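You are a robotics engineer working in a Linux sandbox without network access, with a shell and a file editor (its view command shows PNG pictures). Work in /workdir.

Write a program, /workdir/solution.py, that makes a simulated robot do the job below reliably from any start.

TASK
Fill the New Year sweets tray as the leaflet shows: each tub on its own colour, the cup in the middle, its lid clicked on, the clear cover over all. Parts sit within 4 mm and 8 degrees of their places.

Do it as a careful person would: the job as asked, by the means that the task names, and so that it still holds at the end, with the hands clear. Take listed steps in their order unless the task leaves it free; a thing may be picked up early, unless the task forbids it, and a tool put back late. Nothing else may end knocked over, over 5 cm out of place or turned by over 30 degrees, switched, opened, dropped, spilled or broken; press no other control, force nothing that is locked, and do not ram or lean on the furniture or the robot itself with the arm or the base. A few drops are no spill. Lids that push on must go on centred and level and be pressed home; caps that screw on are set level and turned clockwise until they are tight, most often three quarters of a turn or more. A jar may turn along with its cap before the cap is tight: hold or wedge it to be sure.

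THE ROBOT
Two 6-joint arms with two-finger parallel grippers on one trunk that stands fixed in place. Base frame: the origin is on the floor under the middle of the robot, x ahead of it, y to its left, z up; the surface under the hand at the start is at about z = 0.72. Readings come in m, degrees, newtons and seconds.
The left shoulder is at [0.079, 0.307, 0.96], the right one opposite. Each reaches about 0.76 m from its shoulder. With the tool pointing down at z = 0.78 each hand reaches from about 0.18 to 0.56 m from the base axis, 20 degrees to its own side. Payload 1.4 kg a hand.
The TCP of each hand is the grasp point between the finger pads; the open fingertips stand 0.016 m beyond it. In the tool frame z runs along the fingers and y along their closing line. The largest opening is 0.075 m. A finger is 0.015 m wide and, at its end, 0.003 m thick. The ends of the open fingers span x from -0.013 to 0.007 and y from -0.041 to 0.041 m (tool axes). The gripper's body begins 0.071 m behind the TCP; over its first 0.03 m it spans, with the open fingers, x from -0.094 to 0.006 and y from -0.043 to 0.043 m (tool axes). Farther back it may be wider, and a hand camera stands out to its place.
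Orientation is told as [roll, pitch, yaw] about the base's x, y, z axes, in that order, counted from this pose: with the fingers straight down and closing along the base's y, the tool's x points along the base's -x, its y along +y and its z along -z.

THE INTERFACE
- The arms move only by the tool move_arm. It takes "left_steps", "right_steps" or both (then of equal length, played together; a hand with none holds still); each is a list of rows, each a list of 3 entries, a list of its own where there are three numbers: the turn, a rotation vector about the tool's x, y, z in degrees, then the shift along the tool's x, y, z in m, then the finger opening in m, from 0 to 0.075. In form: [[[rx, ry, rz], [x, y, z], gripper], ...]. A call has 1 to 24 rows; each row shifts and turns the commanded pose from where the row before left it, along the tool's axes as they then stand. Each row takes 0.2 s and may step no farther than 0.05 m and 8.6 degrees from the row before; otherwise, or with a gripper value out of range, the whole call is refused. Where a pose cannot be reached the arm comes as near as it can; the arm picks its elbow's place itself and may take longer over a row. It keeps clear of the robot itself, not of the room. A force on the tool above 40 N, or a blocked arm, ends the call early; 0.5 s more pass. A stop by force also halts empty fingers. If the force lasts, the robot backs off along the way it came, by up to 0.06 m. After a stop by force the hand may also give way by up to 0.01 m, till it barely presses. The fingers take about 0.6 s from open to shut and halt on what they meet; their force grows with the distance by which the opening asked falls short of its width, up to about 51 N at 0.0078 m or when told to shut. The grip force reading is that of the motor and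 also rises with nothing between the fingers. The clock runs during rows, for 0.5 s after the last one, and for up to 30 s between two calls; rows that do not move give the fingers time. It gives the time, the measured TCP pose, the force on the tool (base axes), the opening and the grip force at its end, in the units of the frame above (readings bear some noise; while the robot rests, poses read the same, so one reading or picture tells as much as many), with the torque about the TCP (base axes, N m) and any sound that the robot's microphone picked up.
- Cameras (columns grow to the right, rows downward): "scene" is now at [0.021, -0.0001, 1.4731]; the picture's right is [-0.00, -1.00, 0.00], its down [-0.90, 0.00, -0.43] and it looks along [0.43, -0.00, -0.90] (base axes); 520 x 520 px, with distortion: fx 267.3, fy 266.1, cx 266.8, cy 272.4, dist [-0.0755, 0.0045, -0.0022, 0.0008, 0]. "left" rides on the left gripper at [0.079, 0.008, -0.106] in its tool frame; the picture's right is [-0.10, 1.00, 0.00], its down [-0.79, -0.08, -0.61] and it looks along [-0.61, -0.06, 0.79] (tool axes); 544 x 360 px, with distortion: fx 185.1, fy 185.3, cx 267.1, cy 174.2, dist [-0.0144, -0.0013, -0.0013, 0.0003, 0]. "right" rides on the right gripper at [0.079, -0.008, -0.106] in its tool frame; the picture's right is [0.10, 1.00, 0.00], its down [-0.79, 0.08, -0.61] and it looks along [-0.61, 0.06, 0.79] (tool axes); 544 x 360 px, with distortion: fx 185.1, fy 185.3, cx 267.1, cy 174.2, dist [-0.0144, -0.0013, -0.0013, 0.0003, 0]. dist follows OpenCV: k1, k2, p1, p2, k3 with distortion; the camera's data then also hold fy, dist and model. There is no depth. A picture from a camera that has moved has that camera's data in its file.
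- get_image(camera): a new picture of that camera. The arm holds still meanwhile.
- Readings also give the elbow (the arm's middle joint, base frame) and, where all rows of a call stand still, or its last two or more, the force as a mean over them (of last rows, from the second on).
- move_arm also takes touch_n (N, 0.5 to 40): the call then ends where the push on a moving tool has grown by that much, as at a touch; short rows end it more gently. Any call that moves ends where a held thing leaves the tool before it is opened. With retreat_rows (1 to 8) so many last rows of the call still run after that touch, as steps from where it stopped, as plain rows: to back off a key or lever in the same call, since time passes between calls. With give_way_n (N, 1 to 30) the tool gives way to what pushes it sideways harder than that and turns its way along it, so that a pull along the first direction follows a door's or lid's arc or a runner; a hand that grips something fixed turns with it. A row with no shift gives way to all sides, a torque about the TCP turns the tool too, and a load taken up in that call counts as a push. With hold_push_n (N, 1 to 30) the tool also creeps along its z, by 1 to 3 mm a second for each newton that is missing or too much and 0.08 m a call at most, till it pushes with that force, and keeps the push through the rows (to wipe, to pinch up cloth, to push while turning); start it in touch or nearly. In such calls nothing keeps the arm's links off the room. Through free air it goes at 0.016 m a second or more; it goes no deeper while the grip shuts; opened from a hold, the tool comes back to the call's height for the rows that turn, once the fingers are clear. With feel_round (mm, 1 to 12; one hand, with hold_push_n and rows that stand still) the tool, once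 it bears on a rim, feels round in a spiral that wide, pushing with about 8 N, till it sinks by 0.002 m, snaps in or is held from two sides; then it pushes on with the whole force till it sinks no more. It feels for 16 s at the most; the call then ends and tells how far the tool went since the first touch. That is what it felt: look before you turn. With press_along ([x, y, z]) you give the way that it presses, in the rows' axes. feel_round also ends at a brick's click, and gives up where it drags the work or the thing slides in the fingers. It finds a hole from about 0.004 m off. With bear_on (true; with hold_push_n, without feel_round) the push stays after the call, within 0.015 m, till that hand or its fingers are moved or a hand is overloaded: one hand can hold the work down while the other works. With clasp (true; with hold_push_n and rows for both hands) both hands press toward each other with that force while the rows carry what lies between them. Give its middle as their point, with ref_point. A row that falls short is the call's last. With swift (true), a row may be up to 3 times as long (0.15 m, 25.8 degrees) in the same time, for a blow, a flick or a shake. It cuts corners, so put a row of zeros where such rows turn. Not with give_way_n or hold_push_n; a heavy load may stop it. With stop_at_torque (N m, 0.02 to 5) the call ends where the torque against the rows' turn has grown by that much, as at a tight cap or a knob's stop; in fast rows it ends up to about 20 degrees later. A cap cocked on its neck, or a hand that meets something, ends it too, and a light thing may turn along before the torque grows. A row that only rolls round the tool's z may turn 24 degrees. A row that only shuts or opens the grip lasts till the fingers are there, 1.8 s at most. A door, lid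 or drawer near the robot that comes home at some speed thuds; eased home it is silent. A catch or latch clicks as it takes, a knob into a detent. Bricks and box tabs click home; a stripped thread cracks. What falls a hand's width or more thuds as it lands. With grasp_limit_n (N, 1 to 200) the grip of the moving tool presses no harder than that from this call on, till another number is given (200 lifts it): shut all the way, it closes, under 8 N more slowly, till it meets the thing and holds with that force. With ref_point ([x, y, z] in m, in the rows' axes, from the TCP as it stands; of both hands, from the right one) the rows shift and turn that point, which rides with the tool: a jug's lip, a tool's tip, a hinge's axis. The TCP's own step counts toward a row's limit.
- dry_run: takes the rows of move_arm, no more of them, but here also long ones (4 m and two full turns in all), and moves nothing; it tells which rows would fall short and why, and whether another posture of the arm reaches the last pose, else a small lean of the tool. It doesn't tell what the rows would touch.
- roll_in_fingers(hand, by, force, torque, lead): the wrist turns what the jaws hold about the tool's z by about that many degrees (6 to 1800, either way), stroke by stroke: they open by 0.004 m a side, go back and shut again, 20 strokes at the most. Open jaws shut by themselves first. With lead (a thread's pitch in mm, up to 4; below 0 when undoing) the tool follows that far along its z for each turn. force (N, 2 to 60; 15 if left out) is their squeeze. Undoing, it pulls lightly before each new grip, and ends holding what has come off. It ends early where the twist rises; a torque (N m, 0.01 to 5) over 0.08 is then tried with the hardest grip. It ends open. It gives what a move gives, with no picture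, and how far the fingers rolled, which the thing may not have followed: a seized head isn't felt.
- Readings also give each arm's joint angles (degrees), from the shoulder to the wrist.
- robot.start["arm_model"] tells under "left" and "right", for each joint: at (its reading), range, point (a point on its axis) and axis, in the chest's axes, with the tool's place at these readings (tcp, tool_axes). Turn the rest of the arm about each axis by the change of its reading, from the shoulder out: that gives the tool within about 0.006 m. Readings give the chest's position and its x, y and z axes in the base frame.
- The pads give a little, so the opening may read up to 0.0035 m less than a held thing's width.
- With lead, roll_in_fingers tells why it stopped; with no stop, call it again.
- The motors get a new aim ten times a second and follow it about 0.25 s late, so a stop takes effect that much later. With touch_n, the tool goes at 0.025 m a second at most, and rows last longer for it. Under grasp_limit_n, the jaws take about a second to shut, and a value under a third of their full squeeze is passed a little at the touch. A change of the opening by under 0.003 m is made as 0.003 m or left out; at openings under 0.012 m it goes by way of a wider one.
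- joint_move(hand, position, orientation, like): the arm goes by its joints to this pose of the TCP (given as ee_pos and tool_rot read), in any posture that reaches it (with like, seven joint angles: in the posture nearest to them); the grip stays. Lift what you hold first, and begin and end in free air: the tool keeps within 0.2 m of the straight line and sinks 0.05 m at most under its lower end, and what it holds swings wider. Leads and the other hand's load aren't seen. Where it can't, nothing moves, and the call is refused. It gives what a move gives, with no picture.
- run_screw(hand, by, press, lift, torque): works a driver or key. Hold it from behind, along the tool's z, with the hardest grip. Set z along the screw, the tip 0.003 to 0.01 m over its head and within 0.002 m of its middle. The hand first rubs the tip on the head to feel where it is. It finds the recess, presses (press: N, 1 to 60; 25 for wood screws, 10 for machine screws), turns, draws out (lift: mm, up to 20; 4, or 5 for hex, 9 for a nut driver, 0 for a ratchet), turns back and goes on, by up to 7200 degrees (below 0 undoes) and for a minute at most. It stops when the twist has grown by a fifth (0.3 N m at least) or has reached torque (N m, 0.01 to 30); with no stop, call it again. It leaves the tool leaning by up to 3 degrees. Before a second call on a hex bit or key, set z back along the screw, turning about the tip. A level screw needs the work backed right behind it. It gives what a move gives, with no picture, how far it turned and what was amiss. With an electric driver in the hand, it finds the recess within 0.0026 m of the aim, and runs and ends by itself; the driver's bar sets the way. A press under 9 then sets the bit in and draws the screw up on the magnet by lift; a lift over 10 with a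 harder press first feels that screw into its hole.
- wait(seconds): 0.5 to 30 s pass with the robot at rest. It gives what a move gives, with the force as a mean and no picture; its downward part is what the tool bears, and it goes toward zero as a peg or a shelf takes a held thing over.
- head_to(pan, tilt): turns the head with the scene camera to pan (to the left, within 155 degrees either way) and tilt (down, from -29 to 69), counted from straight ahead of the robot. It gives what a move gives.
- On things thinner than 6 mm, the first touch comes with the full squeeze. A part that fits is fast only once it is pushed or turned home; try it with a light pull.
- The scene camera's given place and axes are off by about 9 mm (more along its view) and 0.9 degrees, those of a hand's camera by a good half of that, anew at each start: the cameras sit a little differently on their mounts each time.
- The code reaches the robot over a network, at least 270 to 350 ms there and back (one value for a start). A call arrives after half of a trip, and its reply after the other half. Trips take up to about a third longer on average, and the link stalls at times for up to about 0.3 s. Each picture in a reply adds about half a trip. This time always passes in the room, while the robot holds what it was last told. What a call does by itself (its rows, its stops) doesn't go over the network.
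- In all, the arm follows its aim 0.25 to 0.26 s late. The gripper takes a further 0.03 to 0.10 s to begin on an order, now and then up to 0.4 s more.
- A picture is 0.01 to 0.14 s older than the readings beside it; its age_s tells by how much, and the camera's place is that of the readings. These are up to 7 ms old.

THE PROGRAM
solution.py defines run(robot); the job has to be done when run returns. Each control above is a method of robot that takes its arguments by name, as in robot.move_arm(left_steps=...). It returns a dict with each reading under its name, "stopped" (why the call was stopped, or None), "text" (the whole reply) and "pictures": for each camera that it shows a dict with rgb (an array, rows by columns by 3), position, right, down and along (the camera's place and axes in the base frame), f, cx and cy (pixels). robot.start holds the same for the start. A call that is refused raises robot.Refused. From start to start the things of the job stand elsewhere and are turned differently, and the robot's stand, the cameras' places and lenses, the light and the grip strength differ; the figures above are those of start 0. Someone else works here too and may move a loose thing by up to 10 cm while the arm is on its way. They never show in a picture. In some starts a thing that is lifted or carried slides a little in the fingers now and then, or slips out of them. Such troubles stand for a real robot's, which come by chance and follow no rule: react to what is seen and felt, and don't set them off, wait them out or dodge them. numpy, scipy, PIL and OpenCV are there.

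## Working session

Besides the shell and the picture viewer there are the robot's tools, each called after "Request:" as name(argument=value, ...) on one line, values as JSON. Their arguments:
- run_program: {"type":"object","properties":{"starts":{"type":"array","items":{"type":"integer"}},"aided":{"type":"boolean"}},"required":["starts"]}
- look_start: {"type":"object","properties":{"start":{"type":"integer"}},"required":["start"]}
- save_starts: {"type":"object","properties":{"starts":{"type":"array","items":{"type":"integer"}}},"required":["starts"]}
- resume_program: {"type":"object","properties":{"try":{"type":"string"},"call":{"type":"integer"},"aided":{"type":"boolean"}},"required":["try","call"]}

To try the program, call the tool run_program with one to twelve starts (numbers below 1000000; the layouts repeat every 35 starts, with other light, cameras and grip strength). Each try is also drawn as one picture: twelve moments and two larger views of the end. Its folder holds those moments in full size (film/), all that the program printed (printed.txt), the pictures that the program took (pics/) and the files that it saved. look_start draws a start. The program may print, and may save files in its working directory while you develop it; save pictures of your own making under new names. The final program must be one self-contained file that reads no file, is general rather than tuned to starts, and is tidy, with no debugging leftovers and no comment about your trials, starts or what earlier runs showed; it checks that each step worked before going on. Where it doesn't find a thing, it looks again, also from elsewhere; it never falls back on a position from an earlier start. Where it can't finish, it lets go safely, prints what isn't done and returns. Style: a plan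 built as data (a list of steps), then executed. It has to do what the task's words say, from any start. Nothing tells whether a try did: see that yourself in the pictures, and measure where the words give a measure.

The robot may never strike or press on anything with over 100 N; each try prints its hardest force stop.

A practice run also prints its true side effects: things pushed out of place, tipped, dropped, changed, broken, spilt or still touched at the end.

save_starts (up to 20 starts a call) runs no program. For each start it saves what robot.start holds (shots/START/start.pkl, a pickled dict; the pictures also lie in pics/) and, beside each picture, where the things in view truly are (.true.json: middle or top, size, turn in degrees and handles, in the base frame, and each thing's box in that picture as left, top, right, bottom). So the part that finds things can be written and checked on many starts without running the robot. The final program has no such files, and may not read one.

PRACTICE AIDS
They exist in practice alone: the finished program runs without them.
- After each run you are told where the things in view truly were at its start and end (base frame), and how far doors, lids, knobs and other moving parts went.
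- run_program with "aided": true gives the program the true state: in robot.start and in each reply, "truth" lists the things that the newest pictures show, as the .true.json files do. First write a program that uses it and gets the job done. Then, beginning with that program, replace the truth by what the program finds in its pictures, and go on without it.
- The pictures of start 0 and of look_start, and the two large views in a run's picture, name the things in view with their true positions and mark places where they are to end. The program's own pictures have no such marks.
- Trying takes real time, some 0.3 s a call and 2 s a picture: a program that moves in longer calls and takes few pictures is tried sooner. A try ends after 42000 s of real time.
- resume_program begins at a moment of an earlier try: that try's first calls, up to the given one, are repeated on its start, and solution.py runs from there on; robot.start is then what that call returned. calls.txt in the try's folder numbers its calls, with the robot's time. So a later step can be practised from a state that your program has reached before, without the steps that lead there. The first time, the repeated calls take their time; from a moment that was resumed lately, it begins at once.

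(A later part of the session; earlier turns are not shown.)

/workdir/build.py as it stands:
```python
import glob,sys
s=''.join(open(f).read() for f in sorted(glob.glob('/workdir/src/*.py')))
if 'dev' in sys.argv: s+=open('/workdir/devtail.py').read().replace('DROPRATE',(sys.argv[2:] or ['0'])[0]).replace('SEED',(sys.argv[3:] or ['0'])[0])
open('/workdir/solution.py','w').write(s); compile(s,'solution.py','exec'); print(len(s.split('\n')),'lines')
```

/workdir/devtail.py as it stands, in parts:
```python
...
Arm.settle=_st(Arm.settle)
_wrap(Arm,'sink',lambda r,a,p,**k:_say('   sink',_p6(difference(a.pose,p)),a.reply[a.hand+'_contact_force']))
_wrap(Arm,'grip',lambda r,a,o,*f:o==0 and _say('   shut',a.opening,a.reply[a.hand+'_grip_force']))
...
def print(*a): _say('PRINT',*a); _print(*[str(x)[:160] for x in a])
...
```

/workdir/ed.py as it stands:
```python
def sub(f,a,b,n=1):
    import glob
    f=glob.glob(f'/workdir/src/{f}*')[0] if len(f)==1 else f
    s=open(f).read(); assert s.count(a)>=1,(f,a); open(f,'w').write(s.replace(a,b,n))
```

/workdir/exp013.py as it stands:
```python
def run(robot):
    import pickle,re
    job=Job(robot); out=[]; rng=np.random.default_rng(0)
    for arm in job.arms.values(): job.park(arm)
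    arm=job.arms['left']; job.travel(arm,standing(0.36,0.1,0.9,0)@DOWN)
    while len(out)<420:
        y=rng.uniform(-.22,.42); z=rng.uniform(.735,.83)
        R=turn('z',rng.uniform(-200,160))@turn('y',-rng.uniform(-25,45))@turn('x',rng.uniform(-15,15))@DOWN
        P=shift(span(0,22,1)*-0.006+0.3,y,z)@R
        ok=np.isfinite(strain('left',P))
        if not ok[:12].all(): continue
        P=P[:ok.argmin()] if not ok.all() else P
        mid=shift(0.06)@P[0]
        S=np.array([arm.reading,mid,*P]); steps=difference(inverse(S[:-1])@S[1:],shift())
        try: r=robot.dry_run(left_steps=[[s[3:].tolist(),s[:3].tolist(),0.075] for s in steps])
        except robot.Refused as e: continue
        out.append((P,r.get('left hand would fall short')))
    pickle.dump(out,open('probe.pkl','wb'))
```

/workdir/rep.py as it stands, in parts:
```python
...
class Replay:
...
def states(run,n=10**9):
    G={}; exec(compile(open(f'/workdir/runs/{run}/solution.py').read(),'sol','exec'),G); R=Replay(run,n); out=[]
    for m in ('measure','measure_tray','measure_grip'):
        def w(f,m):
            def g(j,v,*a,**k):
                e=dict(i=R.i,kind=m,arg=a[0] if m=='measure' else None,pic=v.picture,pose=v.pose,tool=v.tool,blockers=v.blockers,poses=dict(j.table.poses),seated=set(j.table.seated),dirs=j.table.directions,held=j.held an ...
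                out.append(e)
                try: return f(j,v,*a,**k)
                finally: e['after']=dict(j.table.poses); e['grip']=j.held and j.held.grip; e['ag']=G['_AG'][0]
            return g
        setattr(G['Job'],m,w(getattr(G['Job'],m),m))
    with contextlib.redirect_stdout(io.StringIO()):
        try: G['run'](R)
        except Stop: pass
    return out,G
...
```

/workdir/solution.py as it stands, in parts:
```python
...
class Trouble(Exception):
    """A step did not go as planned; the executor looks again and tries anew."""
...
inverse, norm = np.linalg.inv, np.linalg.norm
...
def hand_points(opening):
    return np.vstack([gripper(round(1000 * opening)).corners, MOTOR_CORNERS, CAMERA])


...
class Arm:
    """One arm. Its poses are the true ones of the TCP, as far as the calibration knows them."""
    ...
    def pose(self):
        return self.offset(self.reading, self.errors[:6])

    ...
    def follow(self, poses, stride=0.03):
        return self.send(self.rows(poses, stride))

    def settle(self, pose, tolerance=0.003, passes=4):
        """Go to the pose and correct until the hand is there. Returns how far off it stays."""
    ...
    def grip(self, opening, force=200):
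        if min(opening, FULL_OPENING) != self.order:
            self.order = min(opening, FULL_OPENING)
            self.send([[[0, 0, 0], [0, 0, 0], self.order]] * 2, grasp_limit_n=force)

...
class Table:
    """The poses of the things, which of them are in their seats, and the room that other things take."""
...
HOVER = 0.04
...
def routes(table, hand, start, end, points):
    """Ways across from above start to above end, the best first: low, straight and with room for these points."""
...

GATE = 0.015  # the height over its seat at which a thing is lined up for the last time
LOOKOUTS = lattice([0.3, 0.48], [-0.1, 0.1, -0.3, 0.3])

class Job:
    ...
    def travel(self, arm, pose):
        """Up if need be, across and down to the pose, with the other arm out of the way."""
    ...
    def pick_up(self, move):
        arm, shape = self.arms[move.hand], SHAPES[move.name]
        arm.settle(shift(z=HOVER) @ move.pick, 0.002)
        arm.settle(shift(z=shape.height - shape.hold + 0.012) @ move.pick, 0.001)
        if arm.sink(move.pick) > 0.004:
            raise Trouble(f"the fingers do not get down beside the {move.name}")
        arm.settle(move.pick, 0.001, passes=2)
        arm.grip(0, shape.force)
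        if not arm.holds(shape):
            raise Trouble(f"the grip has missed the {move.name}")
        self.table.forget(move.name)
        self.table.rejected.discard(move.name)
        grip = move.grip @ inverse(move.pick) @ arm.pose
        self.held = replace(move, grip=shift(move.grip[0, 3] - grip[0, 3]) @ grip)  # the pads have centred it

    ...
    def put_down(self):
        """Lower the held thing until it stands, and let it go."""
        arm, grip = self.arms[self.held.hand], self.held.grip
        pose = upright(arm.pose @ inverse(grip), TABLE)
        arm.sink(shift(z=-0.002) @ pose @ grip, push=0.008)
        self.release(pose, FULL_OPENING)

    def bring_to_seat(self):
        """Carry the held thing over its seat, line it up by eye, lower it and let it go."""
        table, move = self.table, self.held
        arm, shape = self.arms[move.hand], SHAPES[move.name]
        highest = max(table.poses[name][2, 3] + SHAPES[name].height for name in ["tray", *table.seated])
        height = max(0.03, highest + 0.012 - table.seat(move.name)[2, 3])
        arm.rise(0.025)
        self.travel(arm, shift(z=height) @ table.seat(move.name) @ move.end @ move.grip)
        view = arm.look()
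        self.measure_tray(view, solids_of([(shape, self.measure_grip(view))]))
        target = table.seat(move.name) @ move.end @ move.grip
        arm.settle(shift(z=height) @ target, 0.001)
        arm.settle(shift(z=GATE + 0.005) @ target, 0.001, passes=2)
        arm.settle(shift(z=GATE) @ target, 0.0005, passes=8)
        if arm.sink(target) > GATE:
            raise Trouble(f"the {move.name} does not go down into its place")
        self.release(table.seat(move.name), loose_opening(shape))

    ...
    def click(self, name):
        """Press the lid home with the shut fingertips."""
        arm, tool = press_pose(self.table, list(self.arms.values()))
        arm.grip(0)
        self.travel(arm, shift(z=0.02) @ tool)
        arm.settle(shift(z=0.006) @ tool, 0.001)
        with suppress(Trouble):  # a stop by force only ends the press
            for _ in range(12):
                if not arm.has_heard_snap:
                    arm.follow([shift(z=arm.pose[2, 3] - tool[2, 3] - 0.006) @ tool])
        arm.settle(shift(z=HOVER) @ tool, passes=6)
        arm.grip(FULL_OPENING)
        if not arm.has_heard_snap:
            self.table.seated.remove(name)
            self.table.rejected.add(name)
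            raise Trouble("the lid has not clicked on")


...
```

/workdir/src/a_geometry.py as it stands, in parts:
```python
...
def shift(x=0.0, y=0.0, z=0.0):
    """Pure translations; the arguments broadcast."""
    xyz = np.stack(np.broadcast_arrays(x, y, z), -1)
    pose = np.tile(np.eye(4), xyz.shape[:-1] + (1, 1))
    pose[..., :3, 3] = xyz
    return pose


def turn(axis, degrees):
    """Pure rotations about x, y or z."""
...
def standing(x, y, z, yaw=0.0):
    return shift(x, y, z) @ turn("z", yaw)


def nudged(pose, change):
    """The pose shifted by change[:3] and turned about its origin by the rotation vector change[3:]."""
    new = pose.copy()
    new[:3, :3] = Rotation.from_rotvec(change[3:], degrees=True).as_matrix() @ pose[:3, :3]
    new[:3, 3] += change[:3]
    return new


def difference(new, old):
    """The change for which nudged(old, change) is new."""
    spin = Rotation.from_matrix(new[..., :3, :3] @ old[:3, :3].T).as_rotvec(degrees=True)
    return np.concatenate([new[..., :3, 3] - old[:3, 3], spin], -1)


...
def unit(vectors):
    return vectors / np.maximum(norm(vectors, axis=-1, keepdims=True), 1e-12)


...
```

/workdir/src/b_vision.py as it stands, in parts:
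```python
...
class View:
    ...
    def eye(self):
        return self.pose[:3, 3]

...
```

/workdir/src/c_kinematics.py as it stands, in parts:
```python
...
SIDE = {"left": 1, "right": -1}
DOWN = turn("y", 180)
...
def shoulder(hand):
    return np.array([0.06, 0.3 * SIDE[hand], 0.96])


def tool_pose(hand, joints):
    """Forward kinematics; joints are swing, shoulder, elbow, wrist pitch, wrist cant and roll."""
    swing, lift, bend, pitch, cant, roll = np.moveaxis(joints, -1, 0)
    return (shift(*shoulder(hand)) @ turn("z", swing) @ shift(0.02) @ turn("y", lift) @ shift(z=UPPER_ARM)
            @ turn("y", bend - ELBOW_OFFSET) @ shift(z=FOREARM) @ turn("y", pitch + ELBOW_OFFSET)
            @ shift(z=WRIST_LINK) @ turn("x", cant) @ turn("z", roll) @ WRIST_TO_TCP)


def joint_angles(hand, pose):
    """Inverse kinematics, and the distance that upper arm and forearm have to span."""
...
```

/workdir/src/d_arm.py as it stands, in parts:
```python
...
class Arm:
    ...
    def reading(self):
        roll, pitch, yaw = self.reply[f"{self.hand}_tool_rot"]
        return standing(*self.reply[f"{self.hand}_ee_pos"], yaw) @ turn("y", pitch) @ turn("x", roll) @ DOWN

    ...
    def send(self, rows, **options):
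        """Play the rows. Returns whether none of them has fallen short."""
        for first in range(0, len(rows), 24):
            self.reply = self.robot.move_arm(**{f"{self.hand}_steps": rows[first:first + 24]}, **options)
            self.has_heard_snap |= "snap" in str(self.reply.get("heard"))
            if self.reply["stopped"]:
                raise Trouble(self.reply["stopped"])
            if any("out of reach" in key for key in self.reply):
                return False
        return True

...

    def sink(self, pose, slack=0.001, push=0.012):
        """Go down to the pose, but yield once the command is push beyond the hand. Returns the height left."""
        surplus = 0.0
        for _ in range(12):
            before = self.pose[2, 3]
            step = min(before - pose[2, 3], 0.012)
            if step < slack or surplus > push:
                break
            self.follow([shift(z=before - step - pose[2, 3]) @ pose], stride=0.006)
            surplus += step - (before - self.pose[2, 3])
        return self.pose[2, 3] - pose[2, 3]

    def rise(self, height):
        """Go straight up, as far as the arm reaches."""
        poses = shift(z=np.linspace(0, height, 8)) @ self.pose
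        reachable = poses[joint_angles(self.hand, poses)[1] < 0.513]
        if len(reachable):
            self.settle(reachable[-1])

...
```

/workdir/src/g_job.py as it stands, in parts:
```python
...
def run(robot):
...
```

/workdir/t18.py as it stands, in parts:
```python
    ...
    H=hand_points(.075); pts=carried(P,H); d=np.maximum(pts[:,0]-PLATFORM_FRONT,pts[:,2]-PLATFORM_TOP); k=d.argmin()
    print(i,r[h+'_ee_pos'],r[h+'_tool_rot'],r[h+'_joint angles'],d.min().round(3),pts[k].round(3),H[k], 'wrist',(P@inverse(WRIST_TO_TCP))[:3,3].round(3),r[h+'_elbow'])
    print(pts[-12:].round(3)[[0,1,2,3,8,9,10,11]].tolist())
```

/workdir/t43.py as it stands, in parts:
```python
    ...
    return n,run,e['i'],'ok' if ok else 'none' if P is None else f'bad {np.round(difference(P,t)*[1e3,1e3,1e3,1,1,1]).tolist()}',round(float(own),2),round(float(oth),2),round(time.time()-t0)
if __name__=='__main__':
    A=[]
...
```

```bash
cd /workdir && cat > t45.py <<'E'
from dev import *
import sys
def rd(r,h):
    ro,p,y=r[h+'_tool_rot']; return standing(*r[h+'_ee_pos'],y)@turn('y',p)@turn('x',ro)@DOWN
def calls(run,a,b):
    st,log=pickle.load(open(f"runs/{run.replace('.','_start')}/log.pkl",'rb')); last={h:st for h in SIDE}
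    for i,(n,k,r) in enumerate(log[:b]):
        if n!='move_arm': continue
        h='left' if 'left_steps' in k else 'right'; P=rd(last[h],h); C=P.copy()
        for rv,t,o in k[h+'_steps']: C=C@nudged(shift(),np.array([*t,*rv]))
        if i>=a:
            q0=np.array(last[h][h+'_joint angles'])[[0,1,3,4,5,6]]; q1=np.array(r[h+'_joint angles'])[[0,1,3,4,5,6]]
            print(i+1,len(k[h+'_steps']),'cmd',(1e3*(C-P)[:3,3]).round(1),'got',(1e3*(rd(r,h)-P)[:3,3]).round(1),'dq cmd',(joint_angles(h,C)[0]-joint_angles(h,P)[0]).round(1),'got',(joint_angles(h,rd(r,h))[0]-joint_angles(h,P)[0]).round(1),r[h+'_contact_force'],[x[:60] for x in r if 'reach' in x or 'short' in x] or '')
        last[h]=r
if __name__=='__main__':
    for a in sys.argv[1:]: r,x,y=a.split(':'); print(a); calls(r,int(x),int(y))
E
python t45.py 015.5:129:141 015.16:124:136 015.8:461:472 015.4:249:255 | sed 's/  */ /g; s/\[ /[/g; s/ \]/]/g'
```

```text
015.5:129:141
130 1 cmd [0. -2.2 -1.] got [0. -0.5 -0.5] dq cmd [-0.2 -0. 0.3 -0.2 0.1 -0.] got [-0.1 0. 0. -0. -0.1 -0.2] [0.7, 0.2, 0.4] 
131 1 cmd [0. -1.7 -0.5] got [0.8 -2.2 -0.8] dq cmd [-0.1 -0.1 0.3 -0.2 0.1 0.1] got [-0.3 0.1 0.1 -0.1 -0. -0.1] [-1.6, 0.2, 0.8] 
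132 1 cmd [-0.7 0.5 -26.1] got [-0.2 0. -26.2] dq cmd [0.1 2.4 1.8 -4.3 0.2 0.2] got [-0. 2.3 2.4 -5. 0. 0.5] [-5.1, -1.2, 0.7] 
133 1 cmd [-0.5 0.5 -4.9] got [-1.1 0.5 -4.9] dq cmd [0.1 0.7 -0.3 -0. 0.2 -0.3] got [0.1 0.8 -0.6 0.5 -0. -0.4] [-3.9, -0.9, 0.2] 
134 1 cmd [0.6 0. -0.] got [1.7 0.3 0.4] dq cmd [0. -0.1 0.3 -0.5 0.2 0.2] got [0.1 0. -0.1 -0.4 0.3 -0.] [-0.4, -1.0, -0.2] 
135 1 cmd [-1.1 -0.3 -0.4] got [-0.7 -0.7 -1.9] dq cmd [-0. -0.1 0.3 -0.2 -0.1 0.2] got [-0.1 0. 0.4 -0.5 -0.2 0.2] [-5.6, -1.0, 0.0] 
136 1 cmd [-0.4 0.4 1.5] got [-0.4 0.3 0.4] dq cmd [0.1 -0.2 -0.1 0.3 0. -0.] got [0.1 -0.1 -0. 0.1 0.1 0.] [-1.1, -1.5, -0.2] 
137 1 cmd [0. 0.1 1.1] got [-0.7 0. 0.] dq cmd [0. -0.1 -0.1 0.2 -0. -0.1] got [0. -0. 0. 0.2 -0. -0.] [-1.9, -0.3, -1.2] 
138 1 cmd [0.7 0.1 1.1] got [0.2 0. 0.9] dq cmd [-0. -0.1 -0.1 0. -0. -0.] got [-0. 0. -0.2 0.3 -0.1 -0.1] [0.0, 0.1, 0.2] 
139 1 cmd [0.5 0.1 0.2] got [0.3 0.3 -0.5] dq cmd [0. -0.1 0.1 -0.3 0.1 0.] got [0. -0. 0.2 -0.4 0.1 0.] [1.3, 0.1, -1.8] 
140 3 cmd [0.3 -0.2 -12.] got [3.4 2.2 -2.7] dq cmd [-0. 1.4 0.4 -1.8 -0. -0.] got [0.1 0.6 -0.1 -1.4 -0.1 -0.1] [-6.3, -0.8, 2.1] 
141 3 cmd [-3.1 -2.4 -11.7] got [2.8 -1.1 -0.8] dq cmd [-0.1 1.1 0.5 -0.8 0.1 0.] got [-0.3 0.1 0.3 -1.2 -0.2 0.3] [-4.6, -0.5, 4.1] 
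015.16:124:136
125 1 cmd [-1.5 -2.9 -1.4] got [-1.2 -3.6 -0.9] dq cmd [-0.3 0.1 0.1 -0. 0.2 0.] got [-0.4 0.1 0.1 -0.1 0. -0.] [-0.3, -0.3, -1.4] 
126 1 cmd [-0.3 0.7 -10.5] got [2.3 -0.7 -2.3] dq cmd [0.1 0.9 0.7 -1.5 0.1 0.1] got [-0. 0. 0.9 -1.7 0.1 0.] [1.3, 0.7, 1.0] 
127 1 cmd [-2.6 1.4 -8.2] got [-3.5 2.3 -9.9] dq cmd [0.1 0.9 -0.2 0.3 0. 0.1] got [0.2 1.1 -0.2 0.5 0. -0.] [4.7, -1.2, -1.6] 
128 1 cmd [0.9 -0.9 -3.3] got [-0.4 -2.2 -5.7] dq cmd [-0.1 0.3 0.3 -0.9 -0. 0.1] got [-0.2 0.9 -0.5 -0.1 0.2 0.2] [-1.8, 1.0, 1.4] 
129 1 cmd [1.3 1.3 2.4] got [1.6 2.3 -1.3] dq cmd [0.1 -0.6 0.8 -0.9 -0.2 -0.2] got [0.2 -0.2 0.8 -1.2 -0.2 0.] [8.0, -1.5, -1.7] 
130 1 cmd [-0.3 -1. 3.7] got [-0.8 -0.2 1.6] dq cmd [-0.1 -0.4 -0. 0.4 0. -0.2] got [-0. -0.4 0.3 0. -0. -0.] [-0.5, 0.5, -1.1] 
131 1 cmd [0.5 -0.8 2.1] got [-1.2 -0.7 0.5] dq cmd [-0.1 -0.1 -0.3 0.3 0. -0.1] got [-0.1 -0. -0.2 0.5 -0. -0.] [-2.1, 0.4, -1.6] 
132 1 cmd [1.7 -0.1 1.6] got [2.4 -0.8 2.2] dq cmd [0. -0.1 -0.2 -0.2 0.1 -0.1] got [0. -0.2 0.1 -0.7 0.1 -0.6] [2.9, -0.2, -1.7] 
133 1 cmd [-0.7 0.7 -0.6] got [-0.9 0.2 -0.6] dq cmd [0. 0.1 -0.2 0.5 -0. 0.5] got [-0. -0. 0.1 0.2 -0. 0.3] [1.0, -0.3, -1.7] 
134 1 cmd [0.2 0.5 0.] got [0.1 0.2 0.1] dq cmd [0. 0.1 -0.3 0.3 -0. 0.1] got [0. 0. -0. 0. 0. 0.] [0.4, -0.3, -1.5] 
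135 3 cmd [0.1 0.3 -12.] got [2.2 0. -3.4] dq cmd [0. 1.3 0.3 -1.5 -0. 0.1] got [0. 0.8 -0.8 -0. 0. 0.3] [-5.3, 0.0, -0.1] 
136 2 cmd [-2.1 0.3 -11.7] got [3.4 0.3 -3.9] dq cmd [-0. 0.8 1.3 -1.8 -0. -0.2] got [0.1 0.2 1. -2.4 0.1 -0.1] [-7.9, 1.4, 1.1] 
015.8:461:472
462 1 cmd [-0.9 0.1 -10.5] got [-0.9 -0.4 -9.3] dq cmd [-0.1 0.6 1.3 -1.9 -0.2 -0.3] got [-0.1 0.3 1.8 -2.3 -0.2 -0.2] [5.7, -4.1, -1.4] 
463 1 cmd [0. 0.5 -6.2] got [0.6 2.2 -7.4] dq cmd [0.1 0.7 -0.1 -0.3 0. -0.1] got [0.2 0.8 0.1 -0.4 -0. 0.] [-7.8, 5.3, 0.6] 
464 1 cmd [-0.6 -1.7 1.2] got [-1.5 -1.9 -1.6] dq cmd [-0.1 -0. -0.1 0.1 0.1 -0.2] got [-0.3 0.4 -0.6 0.5 -0.1 -0.1] [-6.7, 5.2, 0.7] 
465 1 cmd [0.9 0.2 2.8] got [-0.3 -0.3 -1.3] dq cmd [0.1 -0.5 0.4 -0.4 0.2 -0.1] got [0. -0.3 1.1 -1.2 0.3 0.] [6.9, -5.5, -2.2] 
466 1 cmd [1.2 0.5 4.1] got [-0.2 2. 0.4] dq cmd [0.1 -0.2 -0.7 0.8 -0.1 -0.2] got [0.1 -0.2 0.1 0.4 -0.1 -0.3] [-0.3, 0.2, -0.3] 
467 1 cmd [1.4 -1.5 3.7] got [1.5 -1.8 5.3] dq cmd [-0. 0. -0.7 0.4 -0. 0.1] got [-0. 0.2 -1.5 1.2 0. 0.] [-3.0, 2.6, -0.4] 
468 1 cmd [-0.1 0.3 -1.6] got [0.8 0.6 0.2] dq cmd [0. -0.1 0.8 -0.8 -0. 0.1] got [0.1 -0.2 0.6 -0.6 0.1 0.] [7.0, -5.6, -1.6] 
469 1 cmd [-0.9 -0.3 -1.8] got [-1.6 -1.4 -1.5] dq cmd [-0.1 0.1 0.2 -0.2 -0.1 0.1] got [-0.2 0.1 0.1 -0.1 -0.2 0.] [-5.0, 3.8, 0.2] 
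470 1 cmd [0.7 1.1 -0.3] got [1.1 1.4 0.1] dq cmd [0.1 -0. 0.1 -0.1 0. 0.] got [0.2 0. -0. 0. -0. -0.] [-0.1, 0.6, -0.9] 
471 3 cmd [-0.4 -0.3 -12.] got [1.7 -3.2 -3.1] dq cmd [-0. 1. 0.8 -1.9 0.1 0.1] got [-0.1 0.6 -0.1 -1.2 -0. -0.1] [2.8, -1.1, -0.5] 
472 3 cmd [-2.1 2.9 -12.] got [0.3 1.6 -6.5] dq cmd [0.1 0.7 1.1 -1.1 0.1 0.1] got [0.1 0.2 1.3 -1.7 0. 0.] [-0.7, -0.7, 0.4] 
015.4:249:255
250 1 cmd [-5.3 -4.8 5.8] got [-6.3 -5.6 7.9] dq cmd [-1.6 4.7 -12.9 11.7 -3.5 0.7] got [-1.6 3.6 -10.7 10.2 -3.1 0.7] [-5.9, 5.7, 0.5] 
251 1 cmd [1. 0.8 -15.1] got [-1. 0.6 -16.5] dq cmd [0. 1.8 -0.4 -0.9 -0.4 -0.1] got [-0. 2.5 -1.6 0.2 -0.1 0.1] [-6.9, 7.2, 0.8] 
252 1 cmd [2. 0.2 1.4] got [2.1 0.9 -3.2] dq cmd [0.1 -0.7 1.2 -1.1 -0.3 -0.2] got [0.1 -0.1 0.9 -1.2 -0.4 -0.2] [-2.9, 3.3, 0.0] 
253 1 cmd [-0.1 -0.7 4.6] got [-0.1 1.4 0.3] dq cmd [-0. -0.6 0.2 0.1 0. 0.] got [0.1 0. -0.3 0.6 -0.1 0.1] [2.3, -2.6, -0.2] 
254 1 cmd [-0. -2.1 4.3] got [-0.8 -2.6 3.8] dq cmd [-0.1 -0.6 0.5 -0.5 0.1 -0.] got [-0.2 -0.8 1.1 -0.9 0. -0.] [-1.8, 2.0, -0.3] 
255 3 cmd [0.8 0.5 -12.] got [5. -1.3 0.7] dq cmd [0.1 1.1 0.6 -1.6 0.1 0.] got [0.2 -0. 0.4 -1.5 -0. 0.1] [5.4, -5.7, -0.1] 
```

```bash
cd /workdir && cat > t46.py <<'E'
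from t45 import *
def track(run):
    st,log=pickle.load(open(f"runs/{run.replace('.','_start')}/log.pkl",'rb')); C={h:rd(st,h) for h in SIDE}; out=[]
    for i,(n,k,r) in enumerate(log):
        if n!='move_arm': continue
        h='left' if 'left_steps' in k else 'right'
        for rv,t,o in k[h+'_steps']: C[h]=C[h]@nudged(shift(),np.array([*t,*rv]))
        if r['stopped'] or any('reach' in x for x in r): C[h]=rd(r,h); out.append(None); continue
        P=rd(r,h); q=joint_angles(h,P)[0]; T=tool_pose(h,q); J=np.array([difference(tool_pose(h,q+1e-3*a),T)/1e-3 for a in np.eye(6)])*[1,1,1,*[np.pi/180]*3]*180/np.pi
        out.append(dict(i=i+1,h=h,qc=joint_angles(h,C[h])[0],q=q,qr=np.array(r[h+'_joint angles'])[[0,1,3,4,5,6]],tau=J@np.r_[r[h+'_contact_force'],r[h+'_torque']],n=len(k[h+'_steps']),e=difference(C[h],P)))
    return out
if __name__=='__main__':
    for a in sys.argv[1:]:
        r,x,y=a.split(':'); print(a)
        for o in track(r):
            if o and int(x)<=o['i']<=int(y): print(o['i'],o['n'],'qc',o['qc'][1:4].round(1),'q',o['qr'][1:4],'e',(o['qc']-o['q']).round(1),'tau',o['tau'].round(1))
E
python t46.py 015.5:124:141 015.16:119:136 015.8:456:472 | sed 's/  */ /g; s/\[ /[/g; s/ \]/]/g'
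```

```text
015.5:124:141
124 1 qc [32.8 112. 32.7] q [33.4 112.6 32.4] e [0. -0.5 -0.7 0.4 -0.3 0.1] tau [-0.1 0.7 0.5 0.1 -0. 0.]
125 1 qc [32. 111.5 32.8] q [32.5 112.1 32.6] e [0.1 -0.4 -0.5 0.2 0. 0.1] tau [0.1 0.5 1.2 0.8 -0.2 -0.1]
127 23 qc [49.2 74.7 27.1] q [48.7 75.9 27.1] e [-0. 0.4 -0.8 -0.3 -0.3 -0.] tau [1.1 1. 2.5 1.8 -0.4 0.3]
128 1 qc [50. 74.6 26.7] q [49.5 75.8 26.7] e [-0.2 0.4 -0.9 -0.2 -0.6 -0.2] tau [0.3 0. 0.3 0.3 -0.1 0.1]
130 1 qc [50. 74.9 26.5] q [49.5 75.8 26.7] e [-0.3 0.3 -0.6 -0.4 -0.5 -0.1] tau [0. -0.2 -0.3 -0.1 -0. -0.]
131 1 qc [49.9 75.1 26.3] q [49.7 75.7 26.7] e [-0.2 0.1 -0.4 -0.5 -0.3 0.1] tau [0.4 -0.1 0.3 0.3 -0.2 0.1]
132 1 qc [52.4 76.9 22.] q [52. 78. 21.7] e [-0.1 0.3 -1. 0.3 -0.2 -0.2] tau [0.4 0.6 1.6 1.2 -0.1 0.2]
133 1 qc [53.1 76.6 22.] q [52.7 77.6 22.1] e [-0.1 0.2 -0.7 -0.2 0. -0.] tau [0.3 0.6 1.3 0.9 -0.2 0.1]
134 1 qc [53. 76.9 21.5] q [52.7 77.6 21.7] e [-0.1 0.1 -0.4 -0.4 -0.1 0.2] tau [-0.4 0.3 0.3 0.2 0.1 -0.]
135 1 qc [52.9 77.2 21.3] q [52.8 77.9 21.3] e [-0. -0. -0.5 -0.1 -0. 0.1] tau [0.6 1. 1.9 1.3 -0.2 0.2]
136 1 qc [52.7 77.1 21.7] q [52.7 77.9 21.4] e [-0. -0.1 -0.6 0.1 -0.1 0.] tau [-0.5 0.3 0.5 0.3 0.2 -0.]
137 1 qc [52.6 77. 21.8] q [52.7 77.9 21.6] e [-0.1 -0.2 -0.7 0.2 -0.1 0.] tau [0.2 0.9 1. 0.5 -0. 0.]
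138 1 qc [52.6 76.9 21.9] q [52.7 77.8 21.8] e [-0. -0.2 -0.6 -0.1 -0.1 0.] tau [0. -0.1 -0.1 -0. 0. -0.]
139 1 qc [52.5 77. 21.6] q [52.7 77.9 21.4] e [-0.1 -0.3 -0.6 -0. -0.1 0.] tau [-0.2 0.7 0.1 -0.1 0.2 -0.1]
140 3 qc [53.9 77.4 19.8] q [53.2 78. 19.9] e [-0.2 0.6 -0.2 -0.4 -0. 0.1] tau [0.8 0.1 1.5 1.3 -0.3 0.2]
141 3 qc [55. 77.9 19.] q [53.3 78.3 18.8] e [-0. 1.6 0. -0. 0.3 -0.2] tau [0.5 -1.3 0.3 0.7 -0.2 0.2]
015.16:119:136
119 17 qc [58.3 61.4 31.7] q [57.6 63.2 31.] e [-0. 0.5 -1.5 0.5 0.6 0.3] tau [-0.8 1.4 2.4 1.7 0.2 -0.3]
120 1 qc [59.6 60.6 31.7] q [59.7 60.9 31.9] e [0.2 -0.2 0. -0.3 0.1 0.2] tau [-0.5 1.4 2.2 1.6 0.2 -0.2]
121 1 qc [58.9 62.1 30.8] q [59.5 61.9 31.4] e [0.2 -0.9 0.7 -0.9 -0.2 -0.] tau [0.8 -0.5 -2. -1.8 -0.3 0.3]
123 1 qc [58.5 61.8 31.1] q [59.3 62.2 31.2] e [0. -0.9 -0. -0.3 -0.1 -0.1] tau [0.1 0.3 -0. -0.2 -0. 0.]
124 1 qc [58.5 61.1 31.7] q [59.2 61.3 31.9] e [-0.3 -0.8 0.1 -0.3 0.1 -0.1] tau [0.3 -0. -1.7 -1.7 -0.3 0.2]
125 1 qc [58.6 61.2 31.7] q [59.3 61.3 31.8] e [-0.2 -0.7 0.1 -0.2 0.2 -0.] tau [-0.2 0.8 0.6 0.2 0. -0.]
126 1 qc [59.5 61.8 30.2] q [59.3 62.1 30.1] e [-0.1 0.2 -0.1 0. 0.2 0.] tau [0.6 -0.7 -0.6 -0.3 -0.2 0.]
127 1 qc [60.4 61.7 30.5] q [60.3 62. 30.4] e [-0.2 0. -0. -0.2 0.2 0.1] tau [0. 0. -1. -1. -0.1 0.1]
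128 1 qc [60.7 62. 29.5] q [61.2 61.5 30.4] e [-0.1 -0.6 0.8 -1. 0. -0.1] tau [0.3 -0.4 0.2 0.4 -0. -0.1]
129 1 qc [60.1 62.8 28.6] q [61. 62.4 29.1] e [-0.2 -1. 0.8 -0.7 0.1 -0.2] tau [0.4 -0.5 -2. -1.7 -0.3 0.2]
130 1 qc [59.7 62.8 29.] q [60.7 62.8 29.1] e [-0.2 -1.1 0.4 -0.3 0.1 -0.4] tau [0.2 0.7 0.5 0.2 -0.1 -0.]
131 1 qc [59.6 62.5 29.3] q [60.7 62.5 29.7] e [-0.2 -1.2 0.3 -0.5 0.2 -0.5] tau [-0.1 1.2 1.1 0.6 -0. -0.]
132 1 qc [59.6 62.3 29.2] q [60.5 62.6 29.] e [-0.1 -1.1 0. -0. 0.1 0.] tau [0.3 0.4 -0.3 -0.5 -0.2 0.1]
133 1 qc [59.7 62.1 29.7] q [60.5 62.6 29.3] e [-0.1 -0.9 -0.3 0.3 0.1 0.2] tau [-0. 0.8 0.2 -0.1 -0. 0.]
134 1 qc [59.8 61.8 30.] q [60.5 62.6 29.3] e [-0.1 -0.8 -0.5 0.6 0.1 0.3] tau [-0.1 0.8 0.4 0. -0. 0.]
135 3 qc [61.1 62.1 28.5] q [61.3 61.9 29.] e [-0.1 -0.4 0.6 -0.8 0.1 0.1] tau [-0.8 1. 1.6 1.2 0.3 -0.2]
136 2 qc [61.9 63.3 26.7] q [61.6 62.6 26.9] e [-0.2 0.2 0.8 -0.3 0. 0.] tau [-0.4 0.8 2. 1.6 0.2 -0.2]
015.8:456:472
456 8 qc [60.5 56.2 23.] q [60. 57.5 22.4] e [-0.3 0.3 -0.8 0.4 0.2 0.2] tau [0.5 1. 2.2 1.8 -0.1 0.]
457 1 qc [61.4 55.6 23.1] q [60.7 56.5 22.5] e [-0.2 0.3 -0.4 0.2 0.2 0.3] tau [0.3 1.2 2.3 1.8 -0.1 -0.]
459 1 qc [62. 54.8 23.2] q [61.3 56. 22.6] e [-0.2 0.4 -0.5 0.1 0.1 0.5] tau [0.4 1. 1.8 1.4 -0.1 0.]
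460 1 qc [62.1 54.7 23.1] q [61.6 55.2 23.] e [-0.1 0.2 0.3 -0.4 -0. 0.6] tau [0.1 0.2 -0.6 -0.7 0. -0.]
461 1 qc [61.9 55.4 22.6] q [61.7 55.2 22.9] e [-0.2 -0. 0.8 -0.7 -0.2 0.2] tau [-0.2 -0.3 -0.3 -0.1 0.1 -0.]
462 1 qc [62.5 56.7 20.7] q [62. 56.9 20.6] e [-0.1 0.3 0.3 -0.2 -0.2 0.1] tau [0. -0.2 -1.4 -1.3 0. 0.]
463 1 qc [63.2 56.6 20.3] q [62.7 57. 20.2] e [-0.3 0.3 0.1 -0.2 -0.1 -0.] tau [-0.3 1.1 2.3 1.8 -0. 0.1]
464 1 qc [63.2 56.5 20.4] q [63.1 56.6 20.6] e [-0.1 -0.2 0.6 -0.6 0.1 -0.1] tau [0. 0.9 2.1 1.7 -0. 0.1]
465 1 qc [62.7 56.9 20.] q [62.8 57.5 19.4] e [-0.1 -0.3 -0.1 0.3 -0. -0.3] tau [-0.2 -0. -1.6 -1.5 0.1 -0.]
466 1 qc [62.6 56.2 20.9] q [62.7 57.6 19.8] e [-0.1 -0.3 -0.8 0.7 -0. -0.2] tau [-0. 0.2 0.2 0.1 0. -0.]
467 1 qc [62.6 55.5 21.3] q [62.7 56.3 20.9] e [-0.1 -0.5 -0.1 -0.1 -0.1 -0.1] tau [0.2 0.9 1.2 0.9 -0. 0.]
468 1 qc [62.4 56.2 20.5] q [62.6 56.7 20.5] e [-0.2 -0.4 0.1 -0.3 -0.2 0.] tau [-0.2 -0.4 -1.8 -1.6 0.1 -0.]
469 1 qc [62.5 56.4 20.3] q [62.7 56.7 20.4] e [-0.1 -0.4 0.2 -0.4 -0.2 0.] tau [0. 0.8 1.6 1.2 0. -0.]
470 1 qc [62.5 56.5 20.2] q [62.7 56.7 20.5] e [-0.1 -0.4 0.3 -0.5 -0.1 0.1] tau [0.3 0.6 0.4 0.2 -0.1 -0.]
471 3 qc [63.6 57.3 18.3] q [63.3 56.6 19.2] e [-0. 0. 1.2 -1.2 -0. 0.2] tau [0.4 -0.1 -0.6 -0.5 -0.1 0.1]
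472 3 qc [64.3 58.3 17.3] q [63.4 58. 17.5] e [-0. 0.6 0.9 -0.6 0.1 0.3] tau [-0.6 -0.3 -0.2 -0.1 0.1 -0.]
```

```bash
cd /workdir && cat > exp16.py <<'E'
import glob,pickle,sys
from t45 import *
P=[]
for run in ('015.16','015.8','015.4'):
    st,log=pickle.load(open(f"runs/{run.replace('.','_start')}/log.pkl",'rb'))
    for i,(n,k,r) in enumerate(log):
        if n=='move_arm' and k.get('grasp_limit_n')==200:
            h='left' if 'left_steps' in k else 'right'; o=k[h+'_steps'][0][2]
            if .06<o<.067: P.append((h,(shift(z=.085)@rd(r,h)).round(5).tolist()))
P=[p for p in P if p[1][0][3]<.6][:20]; print(len(P))
s=''.join(open(f).read() for f in sorted(glob.glob('src/*.py')))+f'\nPOSES={P}\n'+open('exp16t.py').read()
open('solution.py','w').write(s)
E
cat > exp16t.py <<'E'
def run(robot):
    import pickle
    arms={h:Arm(robot,h) for h in SIDE}; T=Table(); rng=np.random.default_rng(1); out=[]
    def A(arm,t,rec):
        arm.settle(shift(z=.041)@t,.001); arm.settle(shift(z=.02)@t,.001,passes=2); arm.settle(shift(z=.015)@t,.0005,passes=8); rec(); 
        for _ in range(4):
            z=arm.pose[2,3]-t[2,3]
            if z<.006: break
            arm.follow([shift(z=max(z-.012,0))@t],stride=.006); rec()
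    def B(step,gain,hold=0,stride=0.03):
        def f(arm,t,rec):
            arm.settle(shift(z=.041)@t,.002); rec(); waits=0
            for _ in range(24):
                d=difference(t,arm.pose); z=-d[2]
                if z<.006: break
                dz=step
                if hold and z<.014+step and z>.0125 and norm(d[:2])>hold and waits<4: dz=0.0005; waits+=1
                c=gain*d; c[2]=-dz; arm.follow([nudged(arm.pose,c)],stride); rec()
        return f
    S={'A':A,'s5g1':B(.005,1),'s5g.6':B(.005,.6),'s8g.7':B(.008,.7),'s3g.6':B(.003,.6),'s5g.7h':B(.005,.7,.001),'s8slow':B(.008,.7,0,.002)}
    for h in SIDE:
        arm=arms[h]
        for other in arms.values():
            if other is not arm:
                for w in routes(T,other.hand,other.pose,other.home,hand_points(.075))[:1]: other.follow(w)
        for hh,p in POSES:
            if hh!=h: continue
            p=np.array(p); p[:3,:3]=Rotation.from_matrix(p[:3,:3]).as_matrix()
            try:
                arm.follow(routes(T,h,arm.pose,shift(z=.041)@p,hand_points(.075))[0])
                for k,f in S.items():
                    arm.follow([shift(*rng.uniform(-.02,0,2),.045)@p]); arm.settle(shift(z=.041)@p,.002); t=shift(*rng.uniform(-.003,.003,2))@p; tr=[]; t0=arm.reply['t']
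                    f(arm,t,lambda:tr.append(difference(arm.pose,t))); out.append((k,h,p,np.array(tr),arm.reply['t']-t0))
            except Trouble as e: print(e)
    pickle.dump(out,open('out.pkl','wb'))
E
python exp16.py
```

```text
17
```

Request:
run_program(starts=[16,8], aided=true)

```text
start 16: the program ran to its end; ended at 1755 s after 1513 calls; force stops 0; side effects: none; picture: runs/016_start16/film.png
truly, at the start (base frame, m): lacquer sweets tray middle [0.564, 0.118, 0.729], turned -89.0 degrees; candied kumquat tub middle [0.417, -0.155, 0.737], turned 4.0 degrees; coconut ribbon tub middle [0.499, -0.079, 0.737], turned 177.0 degrees; pumpkin seed tub middle [0.586, -0.103, 0.737], turned 0.0 degrees; candied ginger tub middle [0.667, -0.155, 0.737], turned -177.0 degrees; candied tamarind tub middle [0.661, -0.046, 0.737], turned 6.0 degrees; lotus seed tub middle [0.388, 0.023, 0.737], turned 56.0 degrees; melon seed cup middle [0.401, 0.252, 0.743], turned 69.0 degrees; clear tray cover middle [0.56, 0.37, 0.759], turned -90.0 degrees; gold cup lid middle [0.645, 0.248, 0.725], turned 180.0 degrees; small coffee glass middle [0.487, -0.36, 0.759], turned -90.0 degrees; coffee serving board middle [0.515, -0.57, 0.729], turned -90.0 degrees; small coffee glass middle [0.575, -0.365, 0.759], turned -90.0 degrees; blue phin cup middle [0.54, -0.28, 0.75], turned -90.0 degrees; red phin cup middle [0.635, -0.465, 0.75], turned -90.0 degrees; small coffee glass middle [0.663, -0.37, 0.759], turned -90.0 degrees
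truly, at the end (base frame, m): lacquer sweets tray middle [0.564, 0.118, 0.729], turned -89.0 degrees; candied kumquat tub middle [0.417, -0.155, 0.737], turned 4.0 degrees; coconut ribbon tub middle [0.499, -0.079, 0.737], turned 177.0 degrees; candied ginger tub middle [0.667, -0.155, 0.737], turned -177.0 degrees; candied tamarind tub middle [0.661, -0.046, 0.737], turned 6.0 degrees; lotus seed tub middle [0.388, 0.023, 0.737], turned 56.0 degrees; melon seed cup middle [0.401, 0.252, 0.743], turned 69.0 degrees; clear tray cover middle [0.56, 0.37, 0.759], turned -90.0 degrees; gold cup lid middle [0.645, 0.248, 0.725], turned 180.0 degrees; lantern leaflet middle [0.786, 0.27, 0.853], turned 90.0 degrees

start 8: the program ran to its end; ended at 1798 s after 1517 calls; force stops 0; side effects: none; picture: runs/016_start8/film.png
truly, at the start (base frame, m): lacquer sweets tray middle [0.56, -0.07, 0.729], turned -90.0 degrees; candied kumquat tub middle [0.445, -0.373, 0.737], turned 35.0 degrees; coconut ribbon tub middle [0.512, -0.25, 0.737], turned -173.0 degrees; pumpkin seed tub middle [0.36, -0.259, 0.737], turned 16.0 degrees; candied ginger tub middle [0.582, -0.367, 0.737], turned -178.0 degrees; candied tamarind tub middle [0.408, -0.134, 0.737], turned 4.0 degrees; lotus seed tub middle [0.595, -0.248, 0.737], turned -179.0 degrees; melon seed cup middle [0.402, 0.032, 0.743], turned 35.0 degrees; clear tray cover middle [0.56, 0.17, 0.759], turned -90.0 degrees; gold cup lid middle [0.645, 0.048, 0.725], turned 180.0 degrees; small coffee glass middle [0.487, -0.56, 0.759], turned -90.0 degrees; blue phin cup middle [0.54, -0.48, 0.75], turned -90.0 degrees; small coffee glass middle [0.575, -0.565, 0.759], turned -90.0 degrees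; coffee serving board middle [0.515, -0.77, 0.729], turned -90.0 degrees; red phin cup middle [0.635, -0.665, 0.75], turned -90.0 degrees; small coffee glass middle [0.663, -0.57, 0.759], turned -90.0 degrees
truly, at the end (base frame, m): lacquer sweets tray middle [0.56, -0.07, 0.729], turned -90.0 degrees; candied kumquat tub middle [0.445, -0.373, 0.737], turned 35.0 degrees; coconut ribbon tub middle [0.512, -0.25, 0.737], turned -173.0 degrees; pumpkin seed tub middle [0.36, -0.259, 0.737], turned 16.0 degrees; candied ginger tub middle [0.582, -0.367, 0.737], turned -178.0 degrees; candied tamarind tub middle [0.408, -0.134, 0.737], turned 4.0 degrees; lotus seed tub middle [0.595, -0.248, 0.737], turned -179.0 degrees; melon seed cup middle [0.402, 0.032, 0.743], turned 35.0 degrees; clear tray cover middle [0.56, 0.17, 0.759], turned -90.0 degrees; gold cup lid middle [0.645, 0.048, 0.725], turned 180.0 degrees; brass clamp frame middle [0.283, 0.72, 0.732], turned -90.0 degrees; frame rest middle [0.283, 0.72, 0.725], turned -90.0 degrees; lantern leaflet middle [0.786, 0.07, 0.853], turned 90.0 degrees; mailer leaflet middle [0.617, 0.505, 0.853], turned 90.0 degrees
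```

```bash
cd /workdir && cat > t47.py <<'E'
from dev import *
import sys
O=sum([pickle.load(open(f,'rb')) for f in glob.glob(f'runs/{sys.argv[1]}_*/out.pkl')],[])
for k in dict.fromkeys(o[0] for o in O):
    E=[];N=[];V=[]
    for kk,h,p,tr,t in O:
        if kk!=k: continue
        z=tr[:,2]; e=[]
        for lev in (.0125,.0095):
            i=np.argmax(z<lev); a=(z[i-1]-lev)/(z[i-1]-z[i]) if i else 1; e.append(tr[i-1,:2]+a*(tr[i,:2]-tr[i-1,:2]))
        u=unit((p[:3,3]-shoulder(h))[:2]); E.append(norm(e,axis=1).max()*1e3); N.append(t); V.append(np.mean(e,0)@u*1e3)
    print(k,len(E),'err p50/80/90/max',np.percentile(E,[50,80,90,100]).round(1),'radial mean/sd',np.mean(V).round(1),np.std(V).round(1),'time',np.mean(N).round(1))
E
python t47.py 016
```

```text
A 34 err p50/80/90/max [1.1 1.7 2.1 3.5] radial mean/sd 0.5 0.8 time 13.9
s5g1 34 err p50/80/90/max [1.1 1.7 2.  2.3] radial mean/sd 0.1 0.6 time 9.1
s5g.6 34 err p50/80/90/max [0.7 1.1 1.4 1.6] radial mean/sd -0.0 0.5 time 9.5
s8g.7 34 err p50/80/90/max [0.9 1.3 1.5 2.1] radial mean/sd 0.3 0.6 time 6.6
s3g.6 34 err p50/80/90/max [0.8 1.  1.2 1.6] radial mean/sd 0.0 0.4 time 14.7
s5g.7h 34 err p50/80/90/max [0.9 1.8 2.  2.5] radial mean/sd -0.1 0.6 time 10.0
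s8slow 34 err p50/80/90/max [0.9 1.4 1.6 3.7] radial mean/sd 0.2 0.6 time 10.4
```

```bash
cd /workdir && python - <<'E'
from ed import sub
s=open('src/d_arm.py').read(); i=s.index('    def sink('); j=s.index('    def rise(')
s=s[:i]+'''    def sink(self, pose, push=0.014):
        """Go down to the pose, but yield once the command is push beyond a halted hand. Returns the height left.

        The steps are short and never turn back, since friction in the joints would throw the hand aside.
        """
        surplus = -0.008
        for _ in range(40):
            before, change = self.pose, 0.6 * difference(pose, self.pose)
            left = before[2, 3] - pose[2, 3]
            if left < 0.0012 or surplus > push:
                break
            step = min(np.clip(left / 5, 0.004, 0.008), left + 0.0005)
            change[2] = -step
            self.follow([nudged(before, change)])
            shortfall = step - (before[2, 3] - self.pose[2, 3])
            surplus = surplus + shortfall if shortfall > 0.4 * step else 0.0
        return self.pose[2, 3] - pose[2, 3]

'''+s[j:]
open('src/d_arm.py','w').write(s)
sub('g','''        arm.settle(shift(z=HOVER) @ move.pick, 0.002)
        arm.settle(shift(z=shape.height - shape.hold + 0.012) @ move.pick, 0.001)
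        if arm.sink(move.pick) > 0.004:
            raise Trouble(f"the fingers do not get down beside the {move.name}")
        arm.settle(move.pick, 0.001, passes=2)
''','''        arm.settle(shift(z=HOVER) @ move.pick)
        if arm.sink(move.pick) > 0.004:
            raise Trouble(f"the fingers do not get down beside the {move.name}")
''')
sub('g','''        arm.settle(shift(z=height) @ target, 0.001)
        arm.settle(shift(z=GATE + 0.005) @ target, 0.001, passes=2)
        arm.settle(shift(z=GATE) @ target, 0.0005, passes=8)
        if arm.sink(target) > GATE:
''','''        arm.settle(shift(z=height) @ target, 0.002, passes=2)
        if arm.sink(target) > 0.015:
''')
sub('g','GATE = 0.015  # the height over its seat at which a thing is lined up for the last time\n','')
sub('g','push=0.008)','push=0.01)')
sub('g','''        arm.settle(shift(z=0.006) @ tool, 0.001)
''','''        arm.sink(shift(z=0.002) @ tool)
''')
sub('g','self.travel(arm, shift(z=0.02) @ tool)','self.travel(arm, shift(z=0.03) @ tool)')
E
cat > rst.py <<'E'
"""replay RUN.S up to call N and pickle the table/arm state -> state.pkl"""
from rep import *
def upto(run,n):
    run=run.replace('.','_start'); G={}; exec(compile(open(f'/workdir/runs/{run}/solution.py').read(),'sol','exec'),G); R=Replay(run,n)
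    with contextlib.redirect_stdout(io.StringIO()):
        try: G['run'](R)
        except Stop: pass
    j=G['_J'][-1]
    return dict(table=dict(j.table.__dict__),arms={h:a.pose for h,a in j.arms.items()},bungled=j.bungled,held=j.held and dict(j.held.__dict__))
if __name__=='__main__': pickle.dump(upto(sys.argv[1],int(sys.argv[2])),open(f'/workdir/v/state_{sys.argv[1]}_{sys.argv[2]}.pkl','wb'))
E
grep -n 'no hand' runs/015_start16/log.txt | head -1; OMP_NUM_THREADS=1 python rst.py 015.16 416; ls v/state*
```

```text
158:[415] PRINT place brown tub: no hand can bring the brown tub to its place
v/state_015.16_416.pkl
```

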